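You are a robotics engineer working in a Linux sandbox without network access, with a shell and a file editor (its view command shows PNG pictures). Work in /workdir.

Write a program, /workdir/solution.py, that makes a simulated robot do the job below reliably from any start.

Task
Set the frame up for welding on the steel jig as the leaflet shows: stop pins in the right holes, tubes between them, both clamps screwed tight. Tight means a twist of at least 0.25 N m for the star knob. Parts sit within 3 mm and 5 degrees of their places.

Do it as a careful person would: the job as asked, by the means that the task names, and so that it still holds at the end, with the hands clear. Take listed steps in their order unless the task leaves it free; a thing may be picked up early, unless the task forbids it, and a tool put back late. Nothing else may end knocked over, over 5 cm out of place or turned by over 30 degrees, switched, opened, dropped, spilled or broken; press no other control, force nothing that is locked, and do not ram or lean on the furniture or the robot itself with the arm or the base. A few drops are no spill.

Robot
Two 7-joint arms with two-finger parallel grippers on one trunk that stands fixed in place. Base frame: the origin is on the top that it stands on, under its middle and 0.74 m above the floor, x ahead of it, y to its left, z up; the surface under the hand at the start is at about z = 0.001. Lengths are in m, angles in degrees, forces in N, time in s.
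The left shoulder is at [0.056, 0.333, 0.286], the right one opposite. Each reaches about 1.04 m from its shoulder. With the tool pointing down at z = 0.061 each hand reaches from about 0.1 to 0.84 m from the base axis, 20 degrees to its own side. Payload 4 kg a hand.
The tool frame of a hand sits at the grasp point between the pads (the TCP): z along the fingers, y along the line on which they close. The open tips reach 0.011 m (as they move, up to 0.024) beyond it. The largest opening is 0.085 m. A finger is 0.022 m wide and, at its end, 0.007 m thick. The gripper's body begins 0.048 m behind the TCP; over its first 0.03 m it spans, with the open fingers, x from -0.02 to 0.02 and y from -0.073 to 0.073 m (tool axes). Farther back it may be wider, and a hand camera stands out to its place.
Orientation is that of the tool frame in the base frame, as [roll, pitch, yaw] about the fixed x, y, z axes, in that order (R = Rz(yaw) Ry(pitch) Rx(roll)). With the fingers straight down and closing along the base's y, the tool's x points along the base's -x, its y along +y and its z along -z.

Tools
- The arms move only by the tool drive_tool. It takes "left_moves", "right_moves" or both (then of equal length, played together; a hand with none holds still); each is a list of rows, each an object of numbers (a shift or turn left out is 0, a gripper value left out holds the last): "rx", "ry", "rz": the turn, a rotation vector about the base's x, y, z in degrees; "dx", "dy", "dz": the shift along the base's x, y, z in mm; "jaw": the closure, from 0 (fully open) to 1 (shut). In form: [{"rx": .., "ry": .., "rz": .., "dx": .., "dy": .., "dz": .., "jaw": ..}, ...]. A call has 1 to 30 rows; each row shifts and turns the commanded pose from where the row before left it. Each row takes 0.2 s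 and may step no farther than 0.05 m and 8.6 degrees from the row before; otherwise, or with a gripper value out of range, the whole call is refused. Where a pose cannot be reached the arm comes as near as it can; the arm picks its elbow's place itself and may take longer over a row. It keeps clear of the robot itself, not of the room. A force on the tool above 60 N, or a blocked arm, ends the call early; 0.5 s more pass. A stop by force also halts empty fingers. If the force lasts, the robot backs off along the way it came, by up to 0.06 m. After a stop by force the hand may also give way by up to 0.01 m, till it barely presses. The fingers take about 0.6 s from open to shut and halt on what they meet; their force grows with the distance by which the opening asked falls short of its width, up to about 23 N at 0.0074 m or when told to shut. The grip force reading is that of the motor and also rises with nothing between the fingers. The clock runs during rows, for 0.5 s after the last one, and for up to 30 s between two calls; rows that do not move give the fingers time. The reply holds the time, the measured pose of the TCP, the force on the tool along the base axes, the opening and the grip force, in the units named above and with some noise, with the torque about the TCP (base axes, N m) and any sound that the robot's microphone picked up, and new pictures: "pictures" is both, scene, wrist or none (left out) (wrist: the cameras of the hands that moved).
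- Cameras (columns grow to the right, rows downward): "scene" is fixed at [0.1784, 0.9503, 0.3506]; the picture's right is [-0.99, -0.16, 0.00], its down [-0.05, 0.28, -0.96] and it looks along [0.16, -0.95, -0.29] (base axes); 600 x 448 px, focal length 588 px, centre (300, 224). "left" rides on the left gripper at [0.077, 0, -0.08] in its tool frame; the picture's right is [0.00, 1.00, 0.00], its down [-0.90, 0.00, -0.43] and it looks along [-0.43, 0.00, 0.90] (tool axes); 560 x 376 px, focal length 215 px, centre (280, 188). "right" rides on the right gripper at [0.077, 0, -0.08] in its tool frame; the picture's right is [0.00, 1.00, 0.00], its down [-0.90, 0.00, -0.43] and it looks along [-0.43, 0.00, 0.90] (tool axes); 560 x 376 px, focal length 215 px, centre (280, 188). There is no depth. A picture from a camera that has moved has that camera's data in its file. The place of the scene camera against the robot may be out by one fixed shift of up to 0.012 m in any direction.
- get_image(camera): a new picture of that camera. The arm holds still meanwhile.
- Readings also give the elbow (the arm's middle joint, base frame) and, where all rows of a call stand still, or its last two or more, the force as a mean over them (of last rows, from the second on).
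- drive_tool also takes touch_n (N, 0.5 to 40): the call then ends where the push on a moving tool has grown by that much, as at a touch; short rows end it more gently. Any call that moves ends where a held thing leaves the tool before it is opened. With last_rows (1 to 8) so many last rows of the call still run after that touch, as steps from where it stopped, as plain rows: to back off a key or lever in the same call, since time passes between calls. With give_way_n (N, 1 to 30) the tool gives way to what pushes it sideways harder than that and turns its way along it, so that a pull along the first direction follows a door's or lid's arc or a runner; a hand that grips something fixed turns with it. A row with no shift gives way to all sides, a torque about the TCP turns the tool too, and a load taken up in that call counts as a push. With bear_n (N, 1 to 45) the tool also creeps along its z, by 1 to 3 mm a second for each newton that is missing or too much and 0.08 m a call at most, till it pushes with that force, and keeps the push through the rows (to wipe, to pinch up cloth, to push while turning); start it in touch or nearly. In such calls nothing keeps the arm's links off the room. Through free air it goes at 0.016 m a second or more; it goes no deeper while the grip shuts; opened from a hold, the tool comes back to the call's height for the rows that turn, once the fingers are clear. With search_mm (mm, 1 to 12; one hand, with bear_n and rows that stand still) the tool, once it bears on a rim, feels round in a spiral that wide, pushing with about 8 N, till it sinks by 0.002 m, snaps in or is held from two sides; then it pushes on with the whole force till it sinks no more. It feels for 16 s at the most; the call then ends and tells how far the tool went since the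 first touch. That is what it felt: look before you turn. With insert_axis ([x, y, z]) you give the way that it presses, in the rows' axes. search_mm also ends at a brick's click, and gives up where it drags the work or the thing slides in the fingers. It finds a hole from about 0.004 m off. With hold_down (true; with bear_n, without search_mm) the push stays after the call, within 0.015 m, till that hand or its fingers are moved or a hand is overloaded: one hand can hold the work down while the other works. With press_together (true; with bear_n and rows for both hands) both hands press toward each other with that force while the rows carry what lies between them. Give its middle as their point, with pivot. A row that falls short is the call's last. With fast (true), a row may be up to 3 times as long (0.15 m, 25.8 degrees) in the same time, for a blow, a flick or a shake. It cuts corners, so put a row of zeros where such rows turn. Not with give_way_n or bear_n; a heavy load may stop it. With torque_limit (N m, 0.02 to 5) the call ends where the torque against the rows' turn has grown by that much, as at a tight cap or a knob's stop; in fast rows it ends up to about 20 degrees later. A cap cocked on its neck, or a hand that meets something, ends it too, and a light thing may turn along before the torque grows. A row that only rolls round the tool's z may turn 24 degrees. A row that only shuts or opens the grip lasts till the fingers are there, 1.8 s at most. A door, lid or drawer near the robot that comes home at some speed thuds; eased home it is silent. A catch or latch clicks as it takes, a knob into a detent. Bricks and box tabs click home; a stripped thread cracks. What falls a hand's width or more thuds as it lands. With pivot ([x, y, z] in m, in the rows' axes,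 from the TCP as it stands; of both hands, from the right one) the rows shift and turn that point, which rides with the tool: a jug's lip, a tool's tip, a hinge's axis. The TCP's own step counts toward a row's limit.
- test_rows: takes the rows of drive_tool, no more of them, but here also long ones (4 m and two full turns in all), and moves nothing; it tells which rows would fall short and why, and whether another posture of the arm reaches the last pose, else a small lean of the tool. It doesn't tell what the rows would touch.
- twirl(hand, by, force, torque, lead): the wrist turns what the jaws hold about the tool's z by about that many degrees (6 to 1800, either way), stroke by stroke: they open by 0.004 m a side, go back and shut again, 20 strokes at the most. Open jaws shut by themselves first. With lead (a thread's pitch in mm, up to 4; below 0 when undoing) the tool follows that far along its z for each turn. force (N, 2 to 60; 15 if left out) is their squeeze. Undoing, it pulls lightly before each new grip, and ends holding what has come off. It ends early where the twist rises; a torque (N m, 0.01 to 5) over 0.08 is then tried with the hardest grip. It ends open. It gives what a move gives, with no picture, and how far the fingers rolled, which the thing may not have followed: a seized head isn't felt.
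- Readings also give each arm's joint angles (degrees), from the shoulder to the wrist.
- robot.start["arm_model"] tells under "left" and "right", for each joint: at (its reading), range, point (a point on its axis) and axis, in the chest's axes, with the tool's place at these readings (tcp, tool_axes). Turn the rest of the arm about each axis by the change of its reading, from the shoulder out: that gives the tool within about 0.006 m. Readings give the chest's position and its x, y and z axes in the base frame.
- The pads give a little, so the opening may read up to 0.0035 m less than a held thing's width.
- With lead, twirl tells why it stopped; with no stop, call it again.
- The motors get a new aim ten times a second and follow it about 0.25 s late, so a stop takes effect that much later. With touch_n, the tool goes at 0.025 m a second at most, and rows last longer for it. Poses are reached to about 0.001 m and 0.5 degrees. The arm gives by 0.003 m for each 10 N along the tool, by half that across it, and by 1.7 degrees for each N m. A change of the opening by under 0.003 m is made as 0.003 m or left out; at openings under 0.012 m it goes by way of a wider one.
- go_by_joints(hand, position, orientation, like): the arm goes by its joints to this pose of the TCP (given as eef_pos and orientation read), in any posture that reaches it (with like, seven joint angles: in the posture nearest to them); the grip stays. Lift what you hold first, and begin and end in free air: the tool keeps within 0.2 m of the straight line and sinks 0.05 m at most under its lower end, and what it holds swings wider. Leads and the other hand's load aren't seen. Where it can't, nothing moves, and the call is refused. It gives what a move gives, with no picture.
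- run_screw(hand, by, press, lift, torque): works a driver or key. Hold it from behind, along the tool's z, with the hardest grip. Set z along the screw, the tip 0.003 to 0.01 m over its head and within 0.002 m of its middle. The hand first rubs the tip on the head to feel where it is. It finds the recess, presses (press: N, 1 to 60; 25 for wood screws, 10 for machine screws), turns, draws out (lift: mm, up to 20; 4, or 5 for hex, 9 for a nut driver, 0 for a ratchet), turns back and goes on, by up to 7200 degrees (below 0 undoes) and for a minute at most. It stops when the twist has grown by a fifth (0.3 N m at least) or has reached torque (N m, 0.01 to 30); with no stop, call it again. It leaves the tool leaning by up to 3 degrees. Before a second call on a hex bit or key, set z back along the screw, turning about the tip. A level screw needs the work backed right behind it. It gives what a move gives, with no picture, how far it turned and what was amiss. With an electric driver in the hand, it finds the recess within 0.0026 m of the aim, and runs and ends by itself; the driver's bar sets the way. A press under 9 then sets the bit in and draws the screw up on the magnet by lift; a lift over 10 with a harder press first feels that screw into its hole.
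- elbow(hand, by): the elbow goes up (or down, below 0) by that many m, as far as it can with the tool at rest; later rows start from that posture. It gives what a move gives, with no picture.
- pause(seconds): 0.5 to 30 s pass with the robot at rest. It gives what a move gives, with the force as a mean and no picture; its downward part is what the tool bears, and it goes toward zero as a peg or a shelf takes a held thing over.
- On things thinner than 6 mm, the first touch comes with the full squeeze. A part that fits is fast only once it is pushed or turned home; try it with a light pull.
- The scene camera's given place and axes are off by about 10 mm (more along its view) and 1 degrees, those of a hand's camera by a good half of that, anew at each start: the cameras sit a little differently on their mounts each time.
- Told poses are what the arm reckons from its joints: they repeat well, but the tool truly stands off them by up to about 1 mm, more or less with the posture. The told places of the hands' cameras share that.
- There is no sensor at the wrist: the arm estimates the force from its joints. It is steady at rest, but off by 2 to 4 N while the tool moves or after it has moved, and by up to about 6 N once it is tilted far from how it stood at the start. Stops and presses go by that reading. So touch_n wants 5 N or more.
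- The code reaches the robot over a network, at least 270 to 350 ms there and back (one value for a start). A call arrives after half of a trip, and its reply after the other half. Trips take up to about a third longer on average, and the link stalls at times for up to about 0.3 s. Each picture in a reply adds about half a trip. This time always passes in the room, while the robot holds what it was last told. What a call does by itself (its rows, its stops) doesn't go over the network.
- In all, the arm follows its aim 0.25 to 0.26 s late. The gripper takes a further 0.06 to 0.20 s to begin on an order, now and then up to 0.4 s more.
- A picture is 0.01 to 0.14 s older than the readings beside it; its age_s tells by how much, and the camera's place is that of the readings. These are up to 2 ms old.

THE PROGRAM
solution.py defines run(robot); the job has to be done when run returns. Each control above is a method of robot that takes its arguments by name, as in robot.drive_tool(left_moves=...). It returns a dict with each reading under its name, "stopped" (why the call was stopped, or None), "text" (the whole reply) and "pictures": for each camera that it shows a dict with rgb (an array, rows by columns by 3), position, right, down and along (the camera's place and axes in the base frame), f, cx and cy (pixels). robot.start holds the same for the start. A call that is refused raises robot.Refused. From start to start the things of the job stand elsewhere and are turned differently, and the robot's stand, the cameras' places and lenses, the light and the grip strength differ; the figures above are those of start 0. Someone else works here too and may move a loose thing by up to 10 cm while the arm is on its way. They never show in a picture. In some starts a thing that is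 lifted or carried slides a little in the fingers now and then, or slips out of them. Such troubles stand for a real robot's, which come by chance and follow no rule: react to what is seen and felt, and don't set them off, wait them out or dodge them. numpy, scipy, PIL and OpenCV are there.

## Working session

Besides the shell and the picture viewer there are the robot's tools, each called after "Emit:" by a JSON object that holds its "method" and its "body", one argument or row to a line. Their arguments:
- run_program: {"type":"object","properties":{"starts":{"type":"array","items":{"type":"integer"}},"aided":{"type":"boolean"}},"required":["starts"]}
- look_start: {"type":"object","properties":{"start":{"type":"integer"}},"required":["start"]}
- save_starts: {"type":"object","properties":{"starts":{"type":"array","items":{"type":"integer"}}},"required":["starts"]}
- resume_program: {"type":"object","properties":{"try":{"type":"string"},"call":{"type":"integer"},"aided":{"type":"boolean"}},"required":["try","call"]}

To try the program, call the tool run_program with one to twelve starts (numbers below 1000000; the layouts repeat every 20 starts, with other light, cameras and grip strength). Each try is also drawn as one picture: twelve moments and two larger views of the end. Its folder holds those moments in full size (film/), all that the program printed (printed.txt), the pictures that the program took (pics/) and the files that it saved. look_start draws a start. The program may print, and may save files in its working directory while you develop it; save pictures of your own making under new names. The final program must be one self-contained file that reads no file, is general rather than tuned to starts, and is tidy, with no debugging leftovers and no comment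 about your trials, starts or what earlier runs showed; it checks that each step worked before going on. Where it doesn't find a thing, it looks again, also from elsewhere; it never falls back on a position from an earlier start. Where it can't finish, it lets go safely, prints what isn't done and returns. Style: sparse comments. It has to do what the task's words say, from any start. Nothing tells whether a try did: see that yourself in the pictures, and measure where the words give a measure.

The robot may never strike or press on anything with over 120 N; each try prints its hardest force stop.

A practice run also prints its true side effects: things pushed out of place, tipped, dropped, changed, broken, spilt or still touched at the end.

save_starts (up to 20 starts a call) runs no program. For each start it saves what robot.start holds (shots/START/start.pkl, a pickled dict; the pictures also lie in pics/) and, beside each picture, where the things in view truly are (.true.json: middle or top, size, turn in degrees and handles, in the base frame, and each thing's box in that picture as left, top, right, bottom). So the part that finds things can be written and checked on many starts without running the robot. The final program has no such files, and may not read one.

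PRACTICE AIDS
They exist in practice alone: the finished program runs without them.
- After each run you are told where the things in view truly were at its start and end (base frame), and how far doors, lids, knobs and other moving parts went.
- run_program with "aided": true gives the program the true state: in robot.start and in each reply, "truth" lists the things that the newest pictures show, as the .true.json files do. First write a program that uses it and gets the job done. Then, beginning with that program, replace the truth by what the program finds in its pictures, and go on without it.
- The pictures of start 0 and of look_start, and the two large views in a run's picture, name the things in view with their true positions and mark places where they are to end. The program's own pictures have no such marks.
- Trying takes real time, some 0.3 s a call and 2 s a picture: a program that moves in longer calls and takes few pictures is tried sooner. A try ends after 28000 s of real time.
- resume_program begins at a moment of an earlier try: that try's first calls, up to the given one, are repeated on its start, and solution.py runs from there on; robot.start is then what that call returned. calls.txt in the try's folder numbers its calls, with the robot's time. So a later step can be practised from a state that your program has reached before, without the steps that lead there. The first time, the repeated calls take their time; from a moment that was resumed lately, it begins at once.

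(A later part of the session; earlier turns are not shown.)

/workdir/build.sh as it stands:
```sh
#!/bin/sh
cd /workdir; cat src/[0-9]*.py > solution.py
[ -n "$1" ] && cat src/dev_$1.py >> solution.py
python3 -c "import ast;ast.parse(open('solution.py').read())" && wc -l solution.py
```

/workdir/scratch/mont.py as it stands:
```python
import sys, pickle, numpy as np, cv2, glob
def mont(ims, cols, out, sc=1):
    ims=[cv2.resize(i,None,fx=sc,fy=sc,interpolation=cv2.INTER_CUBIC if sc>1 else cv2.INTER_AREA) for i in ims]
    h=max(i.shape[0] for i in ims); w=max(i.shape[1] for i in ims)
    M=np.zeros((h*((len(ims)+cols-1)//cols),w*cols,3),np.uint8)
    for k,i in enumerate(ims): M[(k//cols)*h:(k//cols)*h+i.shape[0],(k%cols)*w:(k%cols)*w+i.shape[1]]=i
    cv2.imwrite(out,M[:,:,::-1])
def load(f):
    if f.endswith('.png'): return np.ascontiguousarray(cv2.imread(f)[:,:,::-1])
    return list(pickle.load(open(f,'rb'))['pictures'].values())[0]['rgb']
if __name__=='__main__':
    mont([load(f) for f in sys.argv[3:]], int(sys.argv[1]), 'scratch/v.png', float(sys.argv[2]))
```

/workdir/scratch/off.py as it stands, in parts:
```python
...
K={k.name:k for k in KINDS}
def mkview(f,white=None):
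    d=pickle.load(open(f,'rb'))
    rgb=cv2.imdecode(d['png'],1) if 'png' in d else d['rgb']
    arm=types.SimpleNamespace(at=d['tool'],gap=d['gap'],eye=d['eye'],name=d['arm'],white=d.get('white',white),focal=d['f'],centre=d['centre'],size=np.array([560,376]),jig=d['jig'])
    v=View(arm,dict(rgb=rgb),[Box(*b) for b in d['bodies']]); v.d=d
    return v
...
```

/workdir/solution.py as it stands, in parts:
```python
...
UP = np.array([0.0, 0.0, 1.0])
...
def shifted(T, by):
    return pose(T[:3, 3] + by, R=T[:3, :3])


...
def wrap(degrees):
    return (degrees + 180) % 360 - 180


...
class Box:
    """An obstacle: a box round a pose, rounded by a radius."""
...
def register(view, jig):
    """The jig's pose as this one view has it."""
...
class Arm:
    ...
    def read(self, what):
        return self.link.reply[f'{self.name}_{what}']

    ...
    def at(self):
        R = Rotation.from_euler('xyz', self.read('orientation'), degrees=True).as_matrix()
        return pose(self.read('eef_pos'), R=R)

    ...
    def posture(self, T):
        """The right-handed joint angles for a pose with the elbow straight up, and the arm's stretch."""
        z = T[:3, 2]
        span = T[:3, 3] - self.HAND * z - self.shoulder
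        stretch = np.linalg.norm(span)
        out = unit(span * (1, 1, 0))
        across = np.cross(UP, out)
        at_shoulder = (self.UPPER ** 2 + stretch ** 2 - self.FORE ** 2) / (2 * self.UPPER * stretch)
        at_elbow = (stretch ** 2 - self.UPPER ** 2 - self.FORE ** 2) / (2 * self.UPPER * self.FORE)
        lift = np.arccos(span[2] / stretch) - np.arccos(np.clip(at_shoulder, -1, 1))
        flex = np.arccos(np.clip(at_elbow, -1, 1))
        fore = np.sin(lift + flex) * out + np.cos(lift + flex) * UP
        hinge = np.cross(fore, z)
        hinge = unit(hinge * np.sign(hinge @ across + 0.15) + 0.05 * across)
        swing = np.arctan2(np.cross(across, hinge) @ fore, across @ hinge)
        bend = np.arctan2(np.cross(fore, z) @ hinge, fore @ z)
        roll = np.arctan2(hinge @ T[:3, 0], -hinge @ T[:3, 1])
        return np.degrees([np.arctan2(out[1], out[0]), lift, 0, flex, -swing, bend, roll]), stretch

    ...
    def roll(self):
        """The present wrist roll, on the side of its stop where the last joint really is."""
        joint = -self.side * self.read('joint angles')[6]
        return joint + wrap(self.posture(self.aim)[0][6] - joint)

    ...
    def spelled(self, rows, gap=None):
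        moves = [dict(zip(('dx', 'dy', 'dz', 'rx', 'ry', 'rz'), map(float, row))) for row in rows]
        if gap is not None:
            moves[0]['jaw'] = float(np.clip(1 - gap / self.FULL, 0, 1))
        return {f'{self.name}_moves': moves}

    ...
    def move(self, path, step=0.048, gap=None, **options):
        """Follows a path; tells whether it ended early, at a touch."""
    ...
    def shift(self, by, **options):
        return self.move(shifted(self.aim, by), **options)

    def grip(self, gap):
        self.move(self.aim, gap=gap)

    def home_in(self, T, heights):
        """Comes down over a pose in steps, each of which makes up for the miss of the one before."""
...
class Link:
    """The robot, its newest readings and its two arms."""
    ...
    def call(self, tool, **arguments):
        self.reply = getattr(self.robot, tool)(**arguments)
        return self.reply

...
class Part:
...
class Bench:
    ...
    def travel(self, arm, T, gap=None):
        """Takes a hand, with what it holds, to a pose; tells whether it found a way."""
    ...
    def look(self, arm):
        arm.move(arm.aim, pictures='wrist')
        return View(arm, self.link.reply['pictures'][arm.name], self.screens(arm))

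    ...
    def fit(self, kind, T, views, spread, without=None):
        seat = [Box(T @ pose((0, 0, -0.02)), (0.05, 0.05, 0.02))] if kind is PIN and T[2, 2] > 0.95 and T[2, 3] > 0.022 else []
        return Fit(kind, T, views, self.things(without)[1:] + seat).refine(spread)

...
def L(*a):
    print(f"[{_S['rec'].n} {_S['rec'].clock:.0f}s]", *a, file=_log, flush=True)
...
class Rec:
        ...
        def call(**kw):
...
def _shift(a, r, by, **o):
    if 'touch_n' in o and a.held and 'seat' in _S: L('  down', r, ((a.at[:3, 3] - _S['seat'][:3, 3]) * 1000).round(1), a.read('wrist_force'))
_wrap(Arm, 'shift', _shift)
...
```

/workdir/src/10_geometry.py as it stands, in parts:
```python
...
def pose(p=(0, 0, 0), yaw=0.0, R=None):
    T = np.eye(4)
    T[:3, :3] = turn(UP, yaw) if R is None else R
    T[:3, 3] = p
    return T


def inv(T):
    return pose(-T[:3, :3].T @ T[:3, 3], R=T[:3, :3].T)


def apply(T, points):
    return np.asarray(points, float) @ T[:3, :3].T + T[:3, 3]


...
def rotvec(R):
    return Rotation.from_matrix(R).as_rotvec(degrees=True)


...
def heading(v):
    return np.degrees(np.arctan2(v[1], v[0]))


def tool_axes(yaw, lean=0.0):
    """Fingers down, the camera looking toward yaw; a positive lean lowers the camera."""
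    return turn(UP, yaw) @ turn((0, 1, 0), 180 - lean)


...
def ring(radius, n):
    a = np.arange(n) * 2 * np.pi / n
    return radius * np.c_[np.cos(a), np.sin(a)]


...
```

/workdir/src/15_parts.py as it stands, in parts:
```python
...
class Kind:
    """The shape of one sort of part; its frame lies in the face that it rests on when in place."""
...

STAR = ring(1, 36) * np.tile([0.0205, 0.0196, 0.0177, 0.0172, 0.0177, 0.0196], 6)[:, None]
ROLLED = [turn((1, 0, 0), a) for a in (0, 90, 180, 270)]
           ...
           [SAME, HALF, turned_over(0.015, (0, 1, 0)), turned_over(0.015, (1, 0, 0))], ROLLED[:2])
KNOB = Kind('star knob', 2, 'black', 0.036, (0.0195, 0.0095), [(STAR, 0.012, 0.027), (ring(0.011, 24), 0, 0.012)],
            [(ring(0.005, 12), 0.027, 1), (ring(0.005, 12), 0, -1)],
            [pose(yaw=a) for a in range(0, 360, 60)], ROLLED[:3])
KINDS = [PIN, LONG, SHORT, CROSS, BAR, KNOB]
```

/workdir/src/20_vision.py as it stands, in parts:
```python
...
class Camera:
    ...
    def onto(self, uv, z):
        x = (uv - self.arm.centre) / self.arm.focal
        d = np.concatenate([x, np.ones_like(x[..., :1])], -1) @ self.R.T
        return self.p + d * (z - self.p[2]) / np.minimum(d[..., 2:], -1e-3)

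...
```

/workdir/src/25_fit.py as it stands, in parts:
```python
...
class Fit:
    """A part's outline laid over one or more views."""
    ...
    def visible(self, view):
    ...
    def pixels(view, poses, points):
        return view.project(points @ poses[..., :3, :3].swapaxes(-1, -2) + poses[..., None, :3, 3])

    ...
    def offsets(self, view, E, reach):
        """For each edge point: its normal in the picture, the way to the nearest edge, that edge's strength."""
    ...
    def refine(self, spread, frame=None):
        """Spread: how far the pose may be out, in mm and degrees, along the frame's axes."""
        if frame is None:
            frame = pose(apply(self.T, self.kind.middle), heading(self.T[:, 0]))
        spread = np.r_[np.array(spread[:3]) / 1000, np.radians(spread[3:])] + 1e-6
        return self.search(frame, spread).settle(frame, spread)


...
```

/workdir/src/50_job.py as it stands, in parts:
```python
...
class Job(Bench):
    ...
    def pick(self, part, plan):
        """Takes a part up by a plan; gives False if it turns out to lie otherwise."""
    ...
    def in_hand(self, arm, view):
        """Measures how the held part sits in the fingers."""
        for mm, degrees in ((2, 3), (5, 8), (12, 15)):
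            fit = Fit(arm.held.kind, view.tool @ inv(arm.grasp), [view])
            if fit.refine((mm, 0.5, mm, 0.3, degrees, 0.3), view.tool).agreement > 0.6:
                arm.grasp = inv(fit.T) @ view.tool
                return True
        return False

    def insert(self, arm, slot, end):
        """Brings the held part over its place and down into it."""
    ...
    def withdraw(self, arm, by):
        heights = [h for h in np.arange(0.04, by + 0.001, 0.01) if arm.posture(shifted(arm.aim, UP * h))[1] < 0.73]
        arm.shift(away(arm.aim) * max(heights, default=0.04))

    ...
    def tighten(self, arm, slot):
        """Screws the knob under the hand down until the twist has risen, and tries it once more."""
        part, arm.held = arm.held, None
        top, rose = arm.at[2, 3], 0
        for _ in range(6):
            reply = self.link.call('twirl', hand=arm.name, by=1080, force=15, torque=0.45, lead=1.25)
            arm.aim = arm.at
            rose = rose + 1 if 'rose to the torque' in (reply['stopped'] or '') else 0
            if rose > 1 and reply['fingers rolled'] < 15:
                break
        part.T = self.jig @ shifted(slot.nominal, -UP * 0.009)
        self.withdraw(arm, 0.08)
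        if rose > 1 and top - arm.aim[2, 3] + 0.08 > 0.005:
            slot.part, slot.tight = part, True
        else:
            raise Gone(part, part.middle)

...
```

```bash
cd /workdir && grep -v -E '# joints|  view|  part|homed|in_hand|fit check' runs/009_start2/log.txt | awk '/insert raised.*slipped/{c=11} /pick True/{last=$0} c>0{if(c==11)print "--",last; print; c--}' | cut -c1-200 | head -50; sed -n 1,3p runs/009_start2/calls.txt | cut -c1-300; ls runs/009_start2 | grep -v pkl
```

```text
-- [109 258s] pick True gap 0.0244
[111 261s] insert raised the stop pin slipped out
[111 261s] fill raised the stop pin slipped out
[115 266s]    fit seek stop pin (411.2 207.1 26.0 y15.2 t0.0) sh1.00 ag0.90 ti0.96 err[-0.8  0.1  0. ] yaw-89.0 tilt0
[115 266s]    fit seek stop pin (308.6 202.1 26.0 y-1.7 t0.0) sh1.00 ag0.59 ti0.39 err[20.6 -3.9 -0. ] yaw-90.0 tilt0
[115 266s]    fit seek stop pin (473.5 264.3 26.0 y15.2 t0.0) sh1.00 ag0.99 ti0.92 err[-0.5  0.3 -0. ] yaw-90.0 tilt0
[115 266s]    fit seek stop pin (411.6 264.4 26.0 y-8.5 t0.0) sh1.00 ag1.00 ti0.92 err[-0.4  0.4 -0. ] yaw-90.0 tilt0
[115 266s]    fit seek stop pin (411.4 206.9 35.0 y13.8 t0.0) sh1.00 ag0.74 ti0.96 err[-0.6 -0.1  9. ] yaw-89.0 tilt0
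[115 266s]    fit seek stop pin (313.6 201.2 35.0 y9.7 t0.0) sh1.00 ag0.50 ti0.40 err[25.6 -4.8  9. ] yaw-90.0 tilt0
[115 266s]    fit seek stop pin (470.3 260.4 35.0 y26.2 t0.0) sh1.00 ag0.49 ti0.93 err[-3.7 -3.6  9. ] yaw-90.0 tilt0
[115 266s]    fit seek stop pin (278.6 207.3 38.0 y14.0 t180.0) sh0.12 ag0.75 ti0.00 err[-9.4  1.3 -6. ] yaw-90.0 tilt0
[115 266s]    fit seek stop pin (410.4 269.2 38.0 y14.8 t180.0) sh0.12 ag0.82 ti0.00 err[-1.6  5.2 -6. ] yaw-90.0 tilt0
-- [251 498s] pick True gap 0.0249
[253 500s] insert raised the stop pin slipped out
[253 500s] fill raised the stop pin slipped out
[257 505s]    fit seek stop pin (351.2 264.1 26.0 y-4.6 t0.0) sh1.00 ag1.00 ti0.96 err[0.2 0.1 0. ] yaw-83.0 tilt0
[257 505s]    fit seek stop pin (353.3 259.3 35.0 y-16.4 t0.0) sh1.00 ag0.73 ti0.96 err[ 2.3 -4.7  9. ] yaw-83.0 tilt0
[257 505s] plan stop pin (351.2 264.1 26.0 y-4.6 t0.0) ('left', '(351.2 264.1 55.0 y-64.6 t180.0)', np.float64(0.037), 'G', array([-0.   ,  0.   ,  0.029]))
[260 511s]    fit spot stop pin (351.3 263.9 26.0 y3.0 t0.0) sh1.00 ag1.00 ti0.96 err[ 0.3 -0.1  0. ] yaw-83.0 tilt0
[264 517s] pick True gap 0.0249
[266 519s]   # drive_tool ['stopped in row 4 (left hand): the held thing left the tool; the commanded pose is now the measured one']
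[266 519s] travel raised the stop pin slipped out
-- [264 517s] pick True gap 0.0249
[266 519s] insert raised the stop pin slipped out
[266 519s] fill raised the stop pin slipped out
[270 524s]    fit seek stop pin (350.4 264.3 26.0 y-0.3 t0.0) sh1.00 ag1.00 ti0.94 err[ 0.4 -0.7  0. ] yaw-72.0 tilt0
[270 524s] plan stop pin (350.4 264.3 26.0 y-0.3 t0.0) ('left', '(350.4 264.3 55.0 y-30.3 t180.0)', np.float64(0.037), 'G', array([-0.   ,  0.   ,  0.029]))
[273 529s]    fit spot stop pin (350.2 264.6 26.0 y6.5 t0.0) sh1.00 ag1.00 ti0.95 err[ 0.2 -0.4  0. ] yaw-72.0 tilt0
[277 535s] pick True gap 0.0249
[280 541s]   in hand True (0.1 -0.3 29.4 y-179.9 t179.0) [ 0.  -1.   0.1] jig (0.3 0.2 0.0 y0.1 t0.0)
[285 548s]   down True [-0.4 -0.1 -0.6] [-2.1, -1.4, -2.1]
[288 552s] CHECK stop pin at x = -50 mm, y = 150 mm on the jig True (-0.1 -0.1 0.0 y4.4 t0.0)
[288 552s] plan long tube (369.0 -314.8 -0.0 y0.5 t0.0) ('right', '(369.0 -314.8 26.5 y0.5 t180.0)', np.float64(0.037), 'G', array([ 0.   , -0.   ,  0.027]))
[295 569s]    fit spot long tube (368.8 -315.0 -0.0 y0.5 t0.0) sh1.00 ag0.92 ti0.96 err[-0.2  1.  -0.5] yaw0.0 tilt0
1 1.0 s drive_tool
2 2.0 s drive_tool
3 2.6 s test_rows
calls.txt
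film
film.png
log.txt
pics
printed.txt
solution.py
```

```bash
cd /workdir && grep -h -E 'left the tool|heard|slid' runs/009_start*/log.txt runs/00[678]*/printed.txt | cut -c1-200; grep -E 'missing|  part' runs/009_start0/log.txt | cut -c1-150 | head -14; sed -n '/\[332 641s/,/\[345/p' runs/009_start0/log.txt | cut -c1-200 | head -30
```

```text
[189 378s]   # drive_tool ['stopped in row 5 (left hand): the held thing left the tool; the commanded pose is now the measured one']
[259 498s]   # drive_tool ['stopped in row 4 (right hand): the held thing left the tool; the commanded pose is now the measured one']
[334 647s]   # drive_tool ['stopped in row 21 (left hand): the held thing left the tool; the commanded pose is now the measured one']
[483 1054s]   # drive_tool ['heard: thud', 'stopped in row 12 (left hand): the held thing left the tool; the commanded pose is now the measured one']
[496 1072s]   # drive_tool ['stopped in row 4 (left hand): the held thing left the tool; the commanded pose is now the measured one']
[111 261s]   # drive_tool ['stopped in row 5 (right hand): the held thing left the tool; the commanded pose is now the measured one']
[253 500s]   # drive_tool ['stopped in row 5 (left hand): the held thing left the tool; the commanded pose is now the measured one']
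[266 519s]   # drive_tool ['stopped in row 4 (left hand): the held thing left the tool; the commanded pose is now the measured one']
[63 148s]   part long tube (296.4 223.2 0.0 y-172.4 t0.0) err[ 0.4 -1.8 -0.5] yaw-172.0 tilt0
[63 148s]   part star knob (517.6 447.1 0.0 y22.2 t0.0) err[-0.4 -0.9 -0.5] yaw143.0 tilt0
[63 148s]   part star knob (310.9 432.8 -0.0 y25.3 t0.0) no truth
[63 148s]   part long tube (438.2 -213.9 0.0 y13.1 t0.0) err[ 0.2  1.1 -0.5] yaw13.0 tilt0
[63 148s]   part short tube (409.9 -298.4 -0.0 y0.3 t0.0) err[ 0.9  0.6 -0.5] yaw1.0 tilt0
[63 148s]   part short tube (426.4 -348.3 -0.0 y3.4 t0.0) err[-0.6  0.7 -0.5] yaw3.0 tilt0
[63 148s]   part cross tube (442.7 -424.3 0.0 y27.5 t0.0) err[ 0.7  0.7 -0.5] yaw-62.0 tilt0
[63 148s]   part clamp bar (209.1 -369.8 0.0 y59.8 t0.0) err[-0.9  0.2 -0.5] yaw-120.0 tilt0
[63 148s]   part clamp bar (187.8 -166.3 -0.0 y107.3 t0.0) err[ 0.8 -0.3 -0.5] yaw108.0 tilt0
[63 148s] missing []
[468 1009s]   part star knob (517.6 447.1 0.0 y22.2 t0.0) err[-0.4 -0.9 -0.5] yaw143.0 tilt0
[468 1009s]   part star knob (310.9 432.8 -0.0 y25.3 t0.0) no truth
[468 1009s]   part clamp bar (209.1 -369.8 0.0 y59.8 t0.0) err[-0.9  0.2 -0.5] yaw-120.0 tilt0
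[468 1009s] missing [('clamp bar', 1)]
[332 641s] pick True gap 0.028
[334 647s]   # drive_tool ['stopped in row 21 (left hand): the held thing left the tool; the commanded pose is now the measured one']
[334 647s] travel raised the clamp bar slipped out
[334 647s] insert raised the clamp bar slipped out
[334 647s] fill raised the clamp bar slipped out
[338 653s]   view seek left [0.397 0.044 0.26 ] [ 58  13  14 129   4  18 -18]
[341 661s]   # joints left [ 37.  18.  -0.  94.   0.  68. -97.] [37.5, 17.7, 0.9, 94.4, -0.3, 68.0, -96.5]
[342 662s]   view seek left [0.436 0.149 0.34 ] [ 38  18   1  94   0  68 -96]
[345 669s]   view seek left [0.334 0.026 0.38 ] [  64   17   -8   97   23   72 -109]
```

View /workdir/runs/009_start0/film.png

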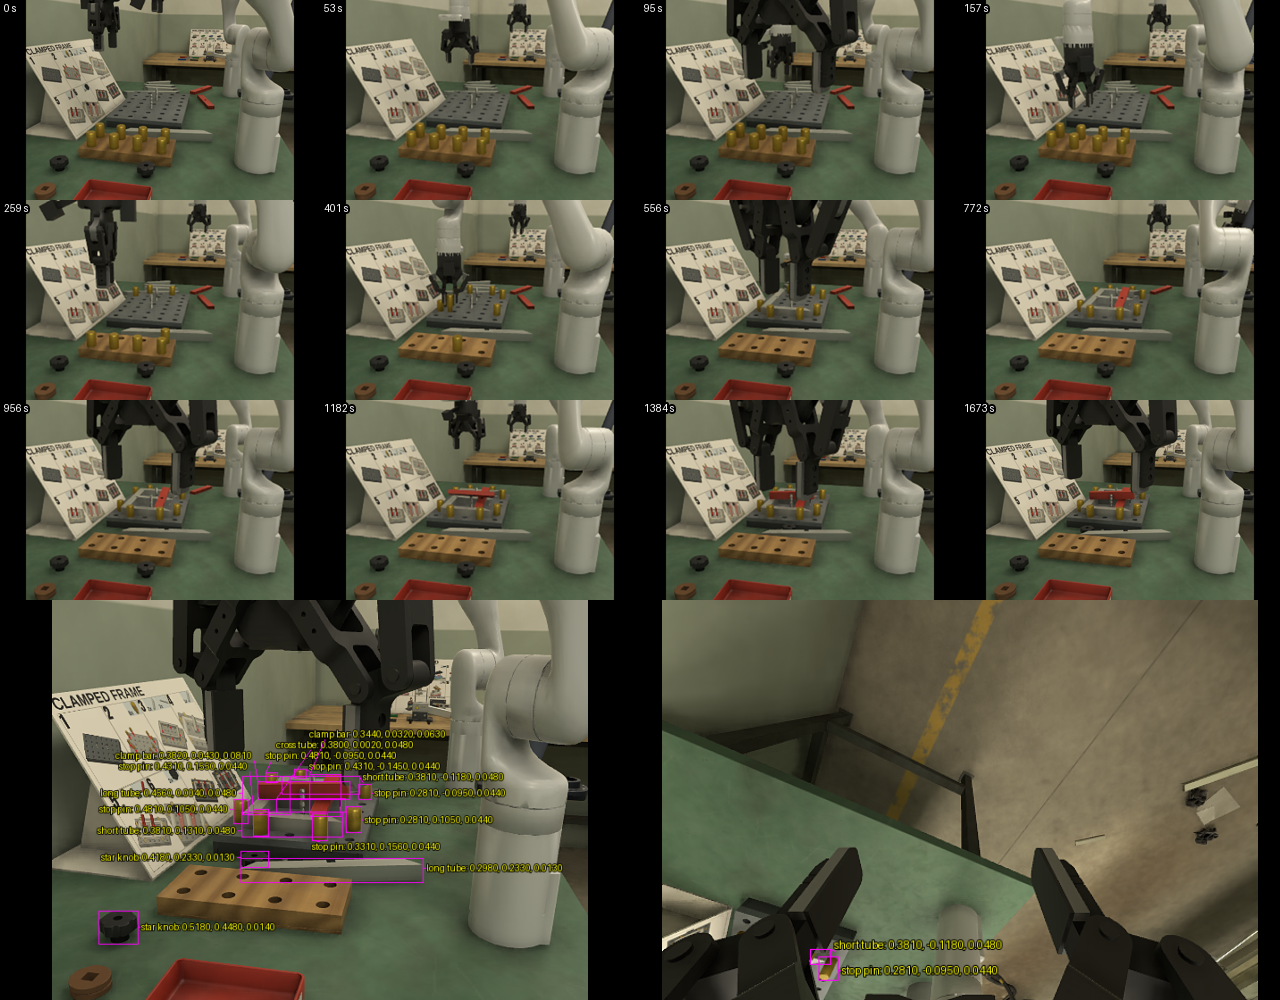

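```bash
cd /workdir && cat > scratch/t6.py <<'E'
import sys; sys.path.insert(0,'/workdir/scratch')
from off import *
def mk(r,low,hole):
    star=ring(1,36)*np.tile([r[0],r[1],r[2],r[3],r[2],r[1]],6)[:,None]/1000
    return Kind('star knob',2,'black',.0405,(.0195,.0095),[(star,low/1000,.027),(ring(.011,24),0,low/1000)],[(ring(hole/1000,12),.027,1)],[pose(yaw=a) for a in range(0,360,60)],ROLLED[:3])
cases=[]
for f,T in (('runs/009_start2/v0431_pick.pkl',pose((.5626,.2323,0),15.5)),('runs/009_start0/v0577_pick.pkl',pose((.3119,.4346,0),25)),('runs/009_start2/v0438_insert.pkl',None),('runs/009_start0/v0584_insert.pkl',None)):
    v=mkview(f); cases.append((v,v.tool@inv(pose((0,0,.0327),R=tool_axes(0))) if T is None else T))
k=mk((20.7,20.2,18.6,18.2),12,5.2)
for v,T in cases:
    f=Fit(k,T,[v]).refine((1,1,0,0,0,3)); E,_=f.visible(v); n,o,s=f.offsets(v,E,2.5)
    uv=f.pixels(v,f.T,E[:,:3])+n*o[:,None]; q=apply(inv(f.T),v.onto(uv,apply(f.T,E[:,:3])[:,2:]))
    r=np.linalg.norm(q[:,:2],axis=1)*1000; r0=np.linalg.norm(E[:,:2],axis=1)*1000
    print((inv(T)@f.T)[:3,3]*1000, heading((inv(T)@f.T)[:,0]).round(1), f.agreement)
    for z in (.027,.012):
        for u in np.unique(r0.round(1)):
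            m=(abs(r0-u)<.06)&(abs(E[:,2]-z)<1e-4)&(s>.04)
            if m.sum(): print('   ',z,u,m.sum(),np.median(r[m]).round(2),r[m].std().round(2))
    if v.d['held']:
        for _ in range(3):
            g=Fit(k,T,[v]).refine((2,.5,2,.3,3,.3),v.tool); G=inv(v.tool)@g.T; print('  hand',G[:3,3]*1000,rotvec(inv(T)[:3,:3]@g.T[:3,:3]),g.agreement)
E
python3 scratch/t6.py
```

```text
[ 0.005 -0.111  0.   ] 3.0 0.9603286179955359
    0.027 5.0 12 5.02 0.1
    0.027 18.3 12 18.12 0.21
    0.027 19.3 12 19.52 0.27
    0.027 20.4 12 20.6 0.26
    0.012 18.3 4 16.96 0.47
    0.012 19.3 4 19.12 0.15
    0.012 20.4 4 20.37 0.1
[ 0.146 -0.527 -0.   ] 2.3 0.8381971574140719
    0.027 5.0 12 5.02 0.1
    0.027 18.3 10 18.11 0.19
    0.027 19.3 12 19.53 0.23
    0.027 20.4 12 20.61 0.7
    0.012 18.3 4 17.86 0.45
    0.012 19.3 4 19.11 0.36
    0.012 20.4 4 20.26 0.11
[ 0.374 -0.449 -0.004] 5.2 0.7101499607993498
    0.027 5.0 12 5.19 0.15
    0.027 18.3 12 18.11 0.12
    0.027 19.3 12 19.33 0.74
    0.027 20.4 12 20.16 0.55
    0.012 18.3 4 17.95 0.13
    0.012 19.3 4 18.91 0.3
    0.012 20.4 4 20.37 0.07
  hand [ 0.293 -0.646 32.537] [-0.267  1.409  0.198] 0.6782579324553135
  hand [ 0.163 -0.673 32.616] [-0.313  1.26   0.24 ] 0.7050610273317607
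  hand [ 0.23  -0.682 32.496] [-0.35   1.204  0.286] 0.7080449337415673
[0.087 0.09  0.   ] 3.7 0.7024388138153073
    0.027 5.0 12 5.1 0.16
    0.027 18.3 11 18.14 0.19
    0.027 19.3 11 19.22 0.66
    0.027 20.4 12 20.45 0.58
    0.012 18.3 4 18.17 0.2
    0.012 19.3 4 19.26 0.12
    0.012 20.4 4 20.14 0.13
  hand [ 0.491 -0.129 32.845] [-0.044  1.727  0.386] 0.7187741011983216
  hand [ 0.473 -0.119 32.835] [0.004 1.626 0.462] 0.6904957295091265
  hand [ 0.52  -0.148 32.77 ] [-0.04   1.669  0.382] 0.7066277843784001
```

```bash
cd /workdir && cp -r src old/src_v2
python3 - <<'E'
import re
p='src/15_parts.py'; s=open(p).read()
s=s.replace("[0.0205, 0.0196, 0.0177, 0.0172, 0.0177, 0.0196]","[0.0208, 0.0203, 0.0183, 0.0181, 0.0183, 0.0203]")
s=s.replace("'black', 0.036,","'black', 0.0405,").replace("[(ring(0.005, 12), 0.027, 1), (ring(0.005, 12), 0, -1)]","[(ring(0.0053, 12), 0.027, 1), (ring(0.0053, 12), 0, -1)]")
open(p,'w').write(s)
p='src/50_job.py'; s=open(p).read()
s=s.replace("fit.refine((mm, 0.5, mm, 0.3, degrees, 0.3), view.tool)","fit.refine((mm, 0.5, mm, 0.3, degrees, 5 if fit.kind is KNOB else 0.3), view.tool)")
open(p,'w').write(s)
E
cat > scratch/mkexp.py <<'E'
import sys; sys.path.insert(0,'/workdir/scratch')
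from off import *
import base64
vl=pickle.load(open('runs/009_start2/v0431_pick.pkl','rb')); vr=pickle.load(open('runs/009_start2/v0414_pick.pkl','rb'))
st=pickle.load(open('shots/2/start.pkl','rb')); j=Job(types.SimpleNamespace(start=st))
arms=[]
for a,v in zip(j.arms,(vr,vl)):
    assert a.name==v['arm']
    d={k:x for k,x in a.__dict__.items() if k!='link'}; d.update(eye=v['eye'],jig=v['jig'],white=v['white']); arms.append(d)
S=dict(arms=arms,jig=vl['wjig'],rack=vl['rack'],parts=[(n,T) for n,T,h in vl['parts']])
open('scratch/state.b64','w').write(base64.b64encode(pickle.dumps(S)).decode())
E
python3 scratch/mkexp.py; cat > scratch/exp_tail.py <<'E'

import base64
def restore(robot):
    S = pickle.loads(base64.b64decode(STATE)); K = {k.name: k for k in KINDS}
    def link_init(self, robot):
        self.robot, self.reply = robot, robot.start; self.arms = []
        for d in S['arms']:
            a = Arm.__new__(Arm); a.__dict__.update(d); a.link = self; a.aim = a.at; self.arms.append(a)
    Link.__init__ = link_init
    j = Job(robot); j.jig = S['jig']; j.rack = Box(*S['rack']); j.leaflet = (-.22, .25); j.bare[:] = True
    j.parts = [Part(K[n], T) for n, T in S['parts']]
    return j
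def _run(robot):
    j = restore(robot); slot = j.slots[-2]; goal = j.jig @ slot.nominal
    part = max([p for p in j.parts if p.kind is KNOB], key=lambda p: p.T[0, 3])
    plan = j.plan(part, goal, True); assert j.pick(part, plan); arm = plan[0]
    turned = inv(goal) @ plan[3]; seat = arm.jig @ slot.nominal @ turned @ arm.grasp
    j.travel(arm, shifted(seat, UP * 0.02)); G0 = arm.grasp
    view = j.look(arm); j.in_hand(arm, view)
    seat = register(view, arm.jig) @ slot.nominal @ turned @ arm.grasp
    def down(seat):
        arm.home_in(seat, (0.015, 0.012, 0.009, 0.0065))
        arm.shift(UP * (seat[2, 3] - 0.004 - arm.at[2, 3]), step=0.003, touch_n=6)
        L('z', arm.at[2, 3], 'off', ((inv(seat) @ arm.at)[:3, 3] * 1000).round(1))
    for dy in (0, 0.8, -0.8, 1.5, -1.5, 2.5, -2.5, 0):
        L('dy', dy); down(seat @ pose((0, dy / 1000, 0))); arm.move(shifted(seat, UP * 0.02), step=0.02)
    view = j.look(arm); j.in_hand(arm, view); seat = register(view, arm.jig) @ slot.nominal @ turned @ arm.grasp
    down(seat); L('joints', arm.read('joint angles'), arm.roll())
    def pull():
        z = arm.at[2, 3]; A = arm.aim; r = arm.shift(UP * 0.006, step=0.002, touch_n=6); L('pull', r, (arm.at[2, 3] - z) * 1000, arm.read('wrist_force'))
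        arm.shift(-UP * 0.01, step=0.003, touch_n=6); L('back', arm.at[2, 3], arm.read('wrist_force'))
    pull()
    for k in range(3):
        if abs(arm.roll()) > 150 and k: break
        r = j.link.call('drive_tool', **arm.spelled([np.r_[0, 0, 0, 0, 0, -15.]] * 4), bear_n=5); arm.aim = arm.at
        L('turned', arm.at[2, 3], arm.roll(), arm.read('wrist_force'), arm.read('torque')); pull()
    arm.held = None
    for k in range(6):
        r = j.link.call('twirl', hand=arm.name, by=1080, force=15, torque=0.5, lead=1.25); arm.aim = arm.at
        L('twirl', r['text'].replace('\n', ' | ')[-900:], arm.at[:3, 3], {k: v for k, v in r.items() if k in ('fingers rolled', 'strokes', 'stopped')})
        if r['stopped'] and 'torque' in r['stopped'] and r['fingers rolled'] < 15: break
    j.look(arm); arm.grip(0)
    sgn = 1
    for lim in (0.15, 0.25, 0.35, 0.5):
        y = heading(arm.at[:, 0])
        r = j.link.call('drive_tool', **arm.spelled([np.r_[0, 0, 0, 0, 0, 1.]] * 12), torque_limit=lim); arm.aim = arm.at
        L('undo', lim, wrap(heading(arm.at[:, 0]) - y), arm.read('torque'), r['stopped'])
    arm.grip(0.06); j.withdraw(arm, 0.08); j.look(arm)
E
./build.sh log && (echo "STATE = '$(cat scratch/state.b64)'"; cat scratch/exp_tail.py) >> solution.py; sed -n '424,428p' runs/009_start2/calls.txt
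```

```text
1396 solution.py
424 798.2 s drive_tool
425 799.5 s drive_tool
426 800.6 s drive_tool
427 801.5 s test_rows
428 807.0 s drive_tool
```

Emit:
{"method": "resume_program", "body": {
  "try": "009_start2",
  "call": 426,
  "aided": true
}}

```text
start 2: the program ran to its end; ended at 1103 s after 76 calls; force stops 0; side effects: none; picture: runs/010_start2/film.png
truly, at the start (base frame, m): stop pin middle [0.288, 0.264, 0.035], turned -90.0 degrees; stop pin middle [0.35, 0.264, 0.035], turned -90.0 degrees; stop pin middle [0.412, 0.264, 0.035], turned -90.0 degrees; stop pin middle [0.474, 0.264, 0.035], turned -90.0 degrees; stop pin middle [0.288, 0.206, 0.035], turned -90.0 degrees; stop pin middle [0.35, 0.206, 0.035], turned -90.0 degrees; stop pin middle [0.412, 0.206, 0.035], turned -90.0 degrees; stop pin middle [0.474, 0.206, 0.035], turned -90.0 degrees; long tube middle [0.386, 0.141, 0.013], turned -177.0 degrees; short tube middle [0.506, -0.383, 0.013], turned 1.0 degrees; long tube middle [0.369, -0.316, 0.013], turned 0.0 degrees; short tube middle [0.434, -0.444, 0.013], turned 8.0 degrees; cross tube middle [0.534, -0.519, 0.013], turned -92.0 degrees; clamp bar middle [0.274, -0.469, 0.008], turned 74.0 degrees; clamp bar middle [0.204, -0.43, 0.008], turned 89.0 degrees; star knob middle [0.563, 0.232, 0.014], turned -41.0 degrees
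truly, at the end (base frame, m): stop pin middle [0.281, 0.005, 0.044], turned -136.0 degrees; stop pin middle [0.331, 0.055, 0.044], turned -102.0 degrees; stop pin middle [0.431, 0.055, 0.044], turned -114.0 degrees; stop pin middle [0.481, 0.005, 0.044], turned -121.0 degrees; stop pin middle [0.281, -0.195, 0.044], turned -135.0 degrees; stop pin middle [0.331, -0.245, 0.044], turned -141.0 degrees; stop pin middle [0.431, -0.245, 0.044], turned -135.0 degrees; stop pin middle [0.482, -0.195, 0.044], turned -126.0 degrees; long tube middle [0.306, -0.096, 0.048], turned -90.0 degrees; short tube middle [0.381, 0.029, 0.048], turned -180.0 degrees; long tube middle [0.456, -0.095, 0.048], turned 90.0 degrees; short tube middle [0.381, -0.218, 0.048], turned 0.0 degrees; cross tube middle [0.381, -0.095, 0.048], turned -90.0 degrees; clamp bar middle [0.381, -0.145, 0.068], turned 180.0 degrees; clamp bar middle [0.381, -0.045, 0.067], turned -180.0 degrees; star knob middle [0.157, 0.285, 0.014], turned 156.0 degrees
clock 1102.3
```

```bash
cd /workdir; grep -v -E '# joints|  view|homed' runs/010_start2/log.txt | cut -c1-1000 | sed -E 's/(left|right)_[a-z_ ]+: [^|]*\| //g; s/chest [a-z]+: [^|]*\| //g' | cut -c1-420
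```

```text
[0 0s] plan star knob (563.8 232.2 -0.0 y18.0 t0.0) ('left', '(563.8 232.2 32.3 y78.0 t180.0)', np.float64(0.0525), 'G', array([-0.   ,  0.   ,  0.032]))
[5 814s]    fit spot star knob (562.8 232.4 -0.0 y18.9 t0.0) sh1.00 ag0.96 ti0.69 no truth
[9 820s] pick True gap 0.0403
[12 827s]    fit in_hand star knob (380.7 -45.8 103.8 y-118.6 t0.1) sh1.00 ag0.80 ti0.94 no truth
[12 827s]   in hand True (-0.8 -0.3 33.5 y178.8 t179.9) [ 0.   0.1 -1.2] jig (0.0 0.0 0.0 y0.0 t0.0)
[12 827s] dy 0
[17 833s]   down True [-0.6 -0.1 -0.6] [0.5, -1.1, -0.5]
[17 833s] z 0.1169 off [-0.4 -0.5  0.6]
[18 835s] dy 0.8
[21 839s]   down True [ 0.4 -0.6  2.7] [-0.4, 0.4, -0.7]
[21 839s] z 0.1202 off [-0.3  0.7 -2.7]
[22 840s] dy -0.8
[24 844s]   down True [-0.2 -0.7 -0.4] [-1.1, -1.0, -1.0]
[24 844s] z 0.1171 off [-0.7  0.2  0.4]
[25 845s] dy 1.5
[27 848s]   down True [ 0.3 -0.3  3. ] [-0.9, 0.1, -0.9]
[27 848s] z 0.1205 off [-0.1  0.4 -3. ]
[28 850s] dy -1.5
[33 856s]   down True [ 0.9 -0.7 -0.1] [-0.3, 0.5, -1.2]
[33 856s] z 0.1174 off [-0.2  1.2  0.1]
[34 857s] dy 2.5
[36 860s]   down True [-0.3  0.2  3.2] [-0.6, 0.1, -0.5]
[36 860s] z 0.1207 off [ 0.  -0.4 -3.2]
[37 861s] dy -2.5
[39 865s]   down True [-0.  -0.2  3.3] [0.1, -0.7, -1.9]
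[39 865s] z 0.1208 off [-0.1  0.  -3.3]
[40 866s] dy 0
[45 872s]   down True [-0.6 -0.1  0.1] [-1.0, -0.9, -1.3]
[45 872s] z 0.1176 off [-0.3 -0.5 -0.1]
[47 874s]    fit in_hand star knob (379.9 -45.7 100.7 y-121.4 t2.0) sh1.00 ag0.75 ti0.95 no truth
[47 874s]   in hand True (-1.7 -0.4 36.8 y180.0 t177.8) [-0.1  2.2 -0. ] jig (0.0 0.0 0.0 y0.0 t0.0)
[52 881s]   down True [-0.5  0.4  0.7] [0.7, -2.6, -1.4]
[52 881s] z 0.1215 off [ 0.1 -0.6 -0.7]
[52 881s] joints [45.5, 36.8, -8.1, 91.5, 8.6, 53.0, -117.3] 112.21282130332936
[53 882s]   down True [ 0.6 -0.5  3.5] [0.4, -1.7, 1.3]
[53 882s] pull True 2.799999999999997 [0.4, -1.7, 1.3]
[54 884s]   down True [ 1.  -0.8  3.6] [0.0, -1.9, -2.4]
[54 884s] back 0.1244 [0.0, -1.9, -2.4]
[55 886s] turned 0.1209 51.92586575381422 [-2.2, 2.2, 5.7] [-0.06, -0.02, 0.24]
[56 888s]   down True [-0.2 -0.1  0.1] [-0.7, 0.6, -2.1]
[56 888s] pull True 0.0 [-0.7, 0.6, -2.1]
[57 889s]   down True [-0.2 -0.1  0.1] [0.0, 0.4, -1.0]
[57 889s] back 0.1209 [0.0, 0.4, -1.0]
[58 892s] turned 0.1206 -11.309489245579238 [-3.0, 0.4, 5.1] [0.25, -0.01, 0.07]
[59 894s]   down True [-0.4 -0.5 -0.2] [0.0, -1.5, -1.3]
[59 894s] pull True 0.0 [0.0, -1.5, -1.3]
[60 895s]   down True [-0.4 -0.5 -0.2] [0.3, -1.8, -0.8]
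[60 895s] back 0.1206 [0.3, -1.8, -0.8]
[61 898s] turned 0.1201 -73.24315834235769 [-4.3, -0.1, 3.9] [0.08, -0.11, 0.11]
[62 899s]   down True [-1.2 -0.6 -0.7] [-3.4, -1.8, -1.5]
[62 899s] pull True 0.0 [-3.4, -1.8, -1.5]
[63 901s]   down True [-1.2 -0.6 -0.7] [-3.5, -1.5, -0.8]
[63 901s] back 0.1201 [-3.5, -1.5, -0.8]
[64 964s]   # twirl ['fingers rolled: 860.0', 'strokes: 6']
[64 964s] twirl clock: 964.0 | fingers rolled: 860.0 | strokes: 6 [ 0.3811 -0.0444  0.1156] {'stopped': None, 'fingers rolled': 860.0, 'strokes': 6}
[65 1025s]   # twirl ['fingers rolled: 710.0', 'strokes: 5']
[65 1025s] twirl clock: 1024.7 | fingers rolled: 710.0 | strokes: 5 [ 0.3818 -0.045   0.1125] {'stopped': None, 'fingers rolled': 710.0, 'strokes': 5}
[66 1078s]   # twirl ['fingers rolled: 450.0', 'strokes: 5', 'stopped: the twist at the wrist rose to the torque asked for']
[66 1078s] twirl f_pos: [0.3811, -0.0458, 0.1111] | fingers rolled: 450.0 | strokes: 5 | stopped: the twist at the wrist rose to the torque asked for [ 0.3811 -0.0458  0.1111] {'stopped': 'the twist at the wrist rose to the torque a
[67 1090s]   # twirl ['fingers rolled: 1.0', 'strokes: 2', 'stopped: the twist at the wrist rose to the torque asked for']
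[67 1090s] twirl  [0.3811, -0.0454, 0.1107] | fingers rolled: 1.0 | strokes: 2 | stopped: the twist at the wrist rose to the torque asked for [ 0.3811 -0.0454  0.1107] {'stopped': 'the twist at the wrist rose to the torque a
[70 1094s]   # drive_tool ['stopped in row 3 (left hand): the torque grew by the amount asked; the commanded pose is now the measured one']
[70 1094s] undo 0.15 0.19999999999998863 [0.26, 0.18, 0.0] stopped in row 3 (left hand): the torque grew by the amount asked; the commanded pose is now the measured one
[71 1095s]   # drive_tool ['stopped in row 3 (left hand): the torque grew by the amount asked; the commanded pose is now the measured one']
[71 1095s] undo 0.25 0.3000000000000398 [0.19, -0.33, -0.03] stopped in row 3 (left hand): the torque grew by the amount asked; the commanded pose is now the measured one
[72 1097s]   # drive_tool ['stopped in row 3 (left hand): the torque grew by the amount asked; the commanded pose is now the measured one']
[72 1097s] undo 0.35 0.5999999999999659 [0.25, 0.16, 0.09] stopped in row 3 (left hand): the torque grew by the amount asked; the commanded pose is now the measured one
[73 1098s]   # drive_tool ['stopped in row 3 (left hand): the torque grew by the amount asked; the commanded pose is now the measured one']
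[73 1098s] undo 0.5 0.4000000000000341 [0.18, 0.25, -0.1] stopped in row 3 (left hand): the torque grew by the amount asked; the commanded pose is now the measured one
[76 1102s] end, cpu 2
```

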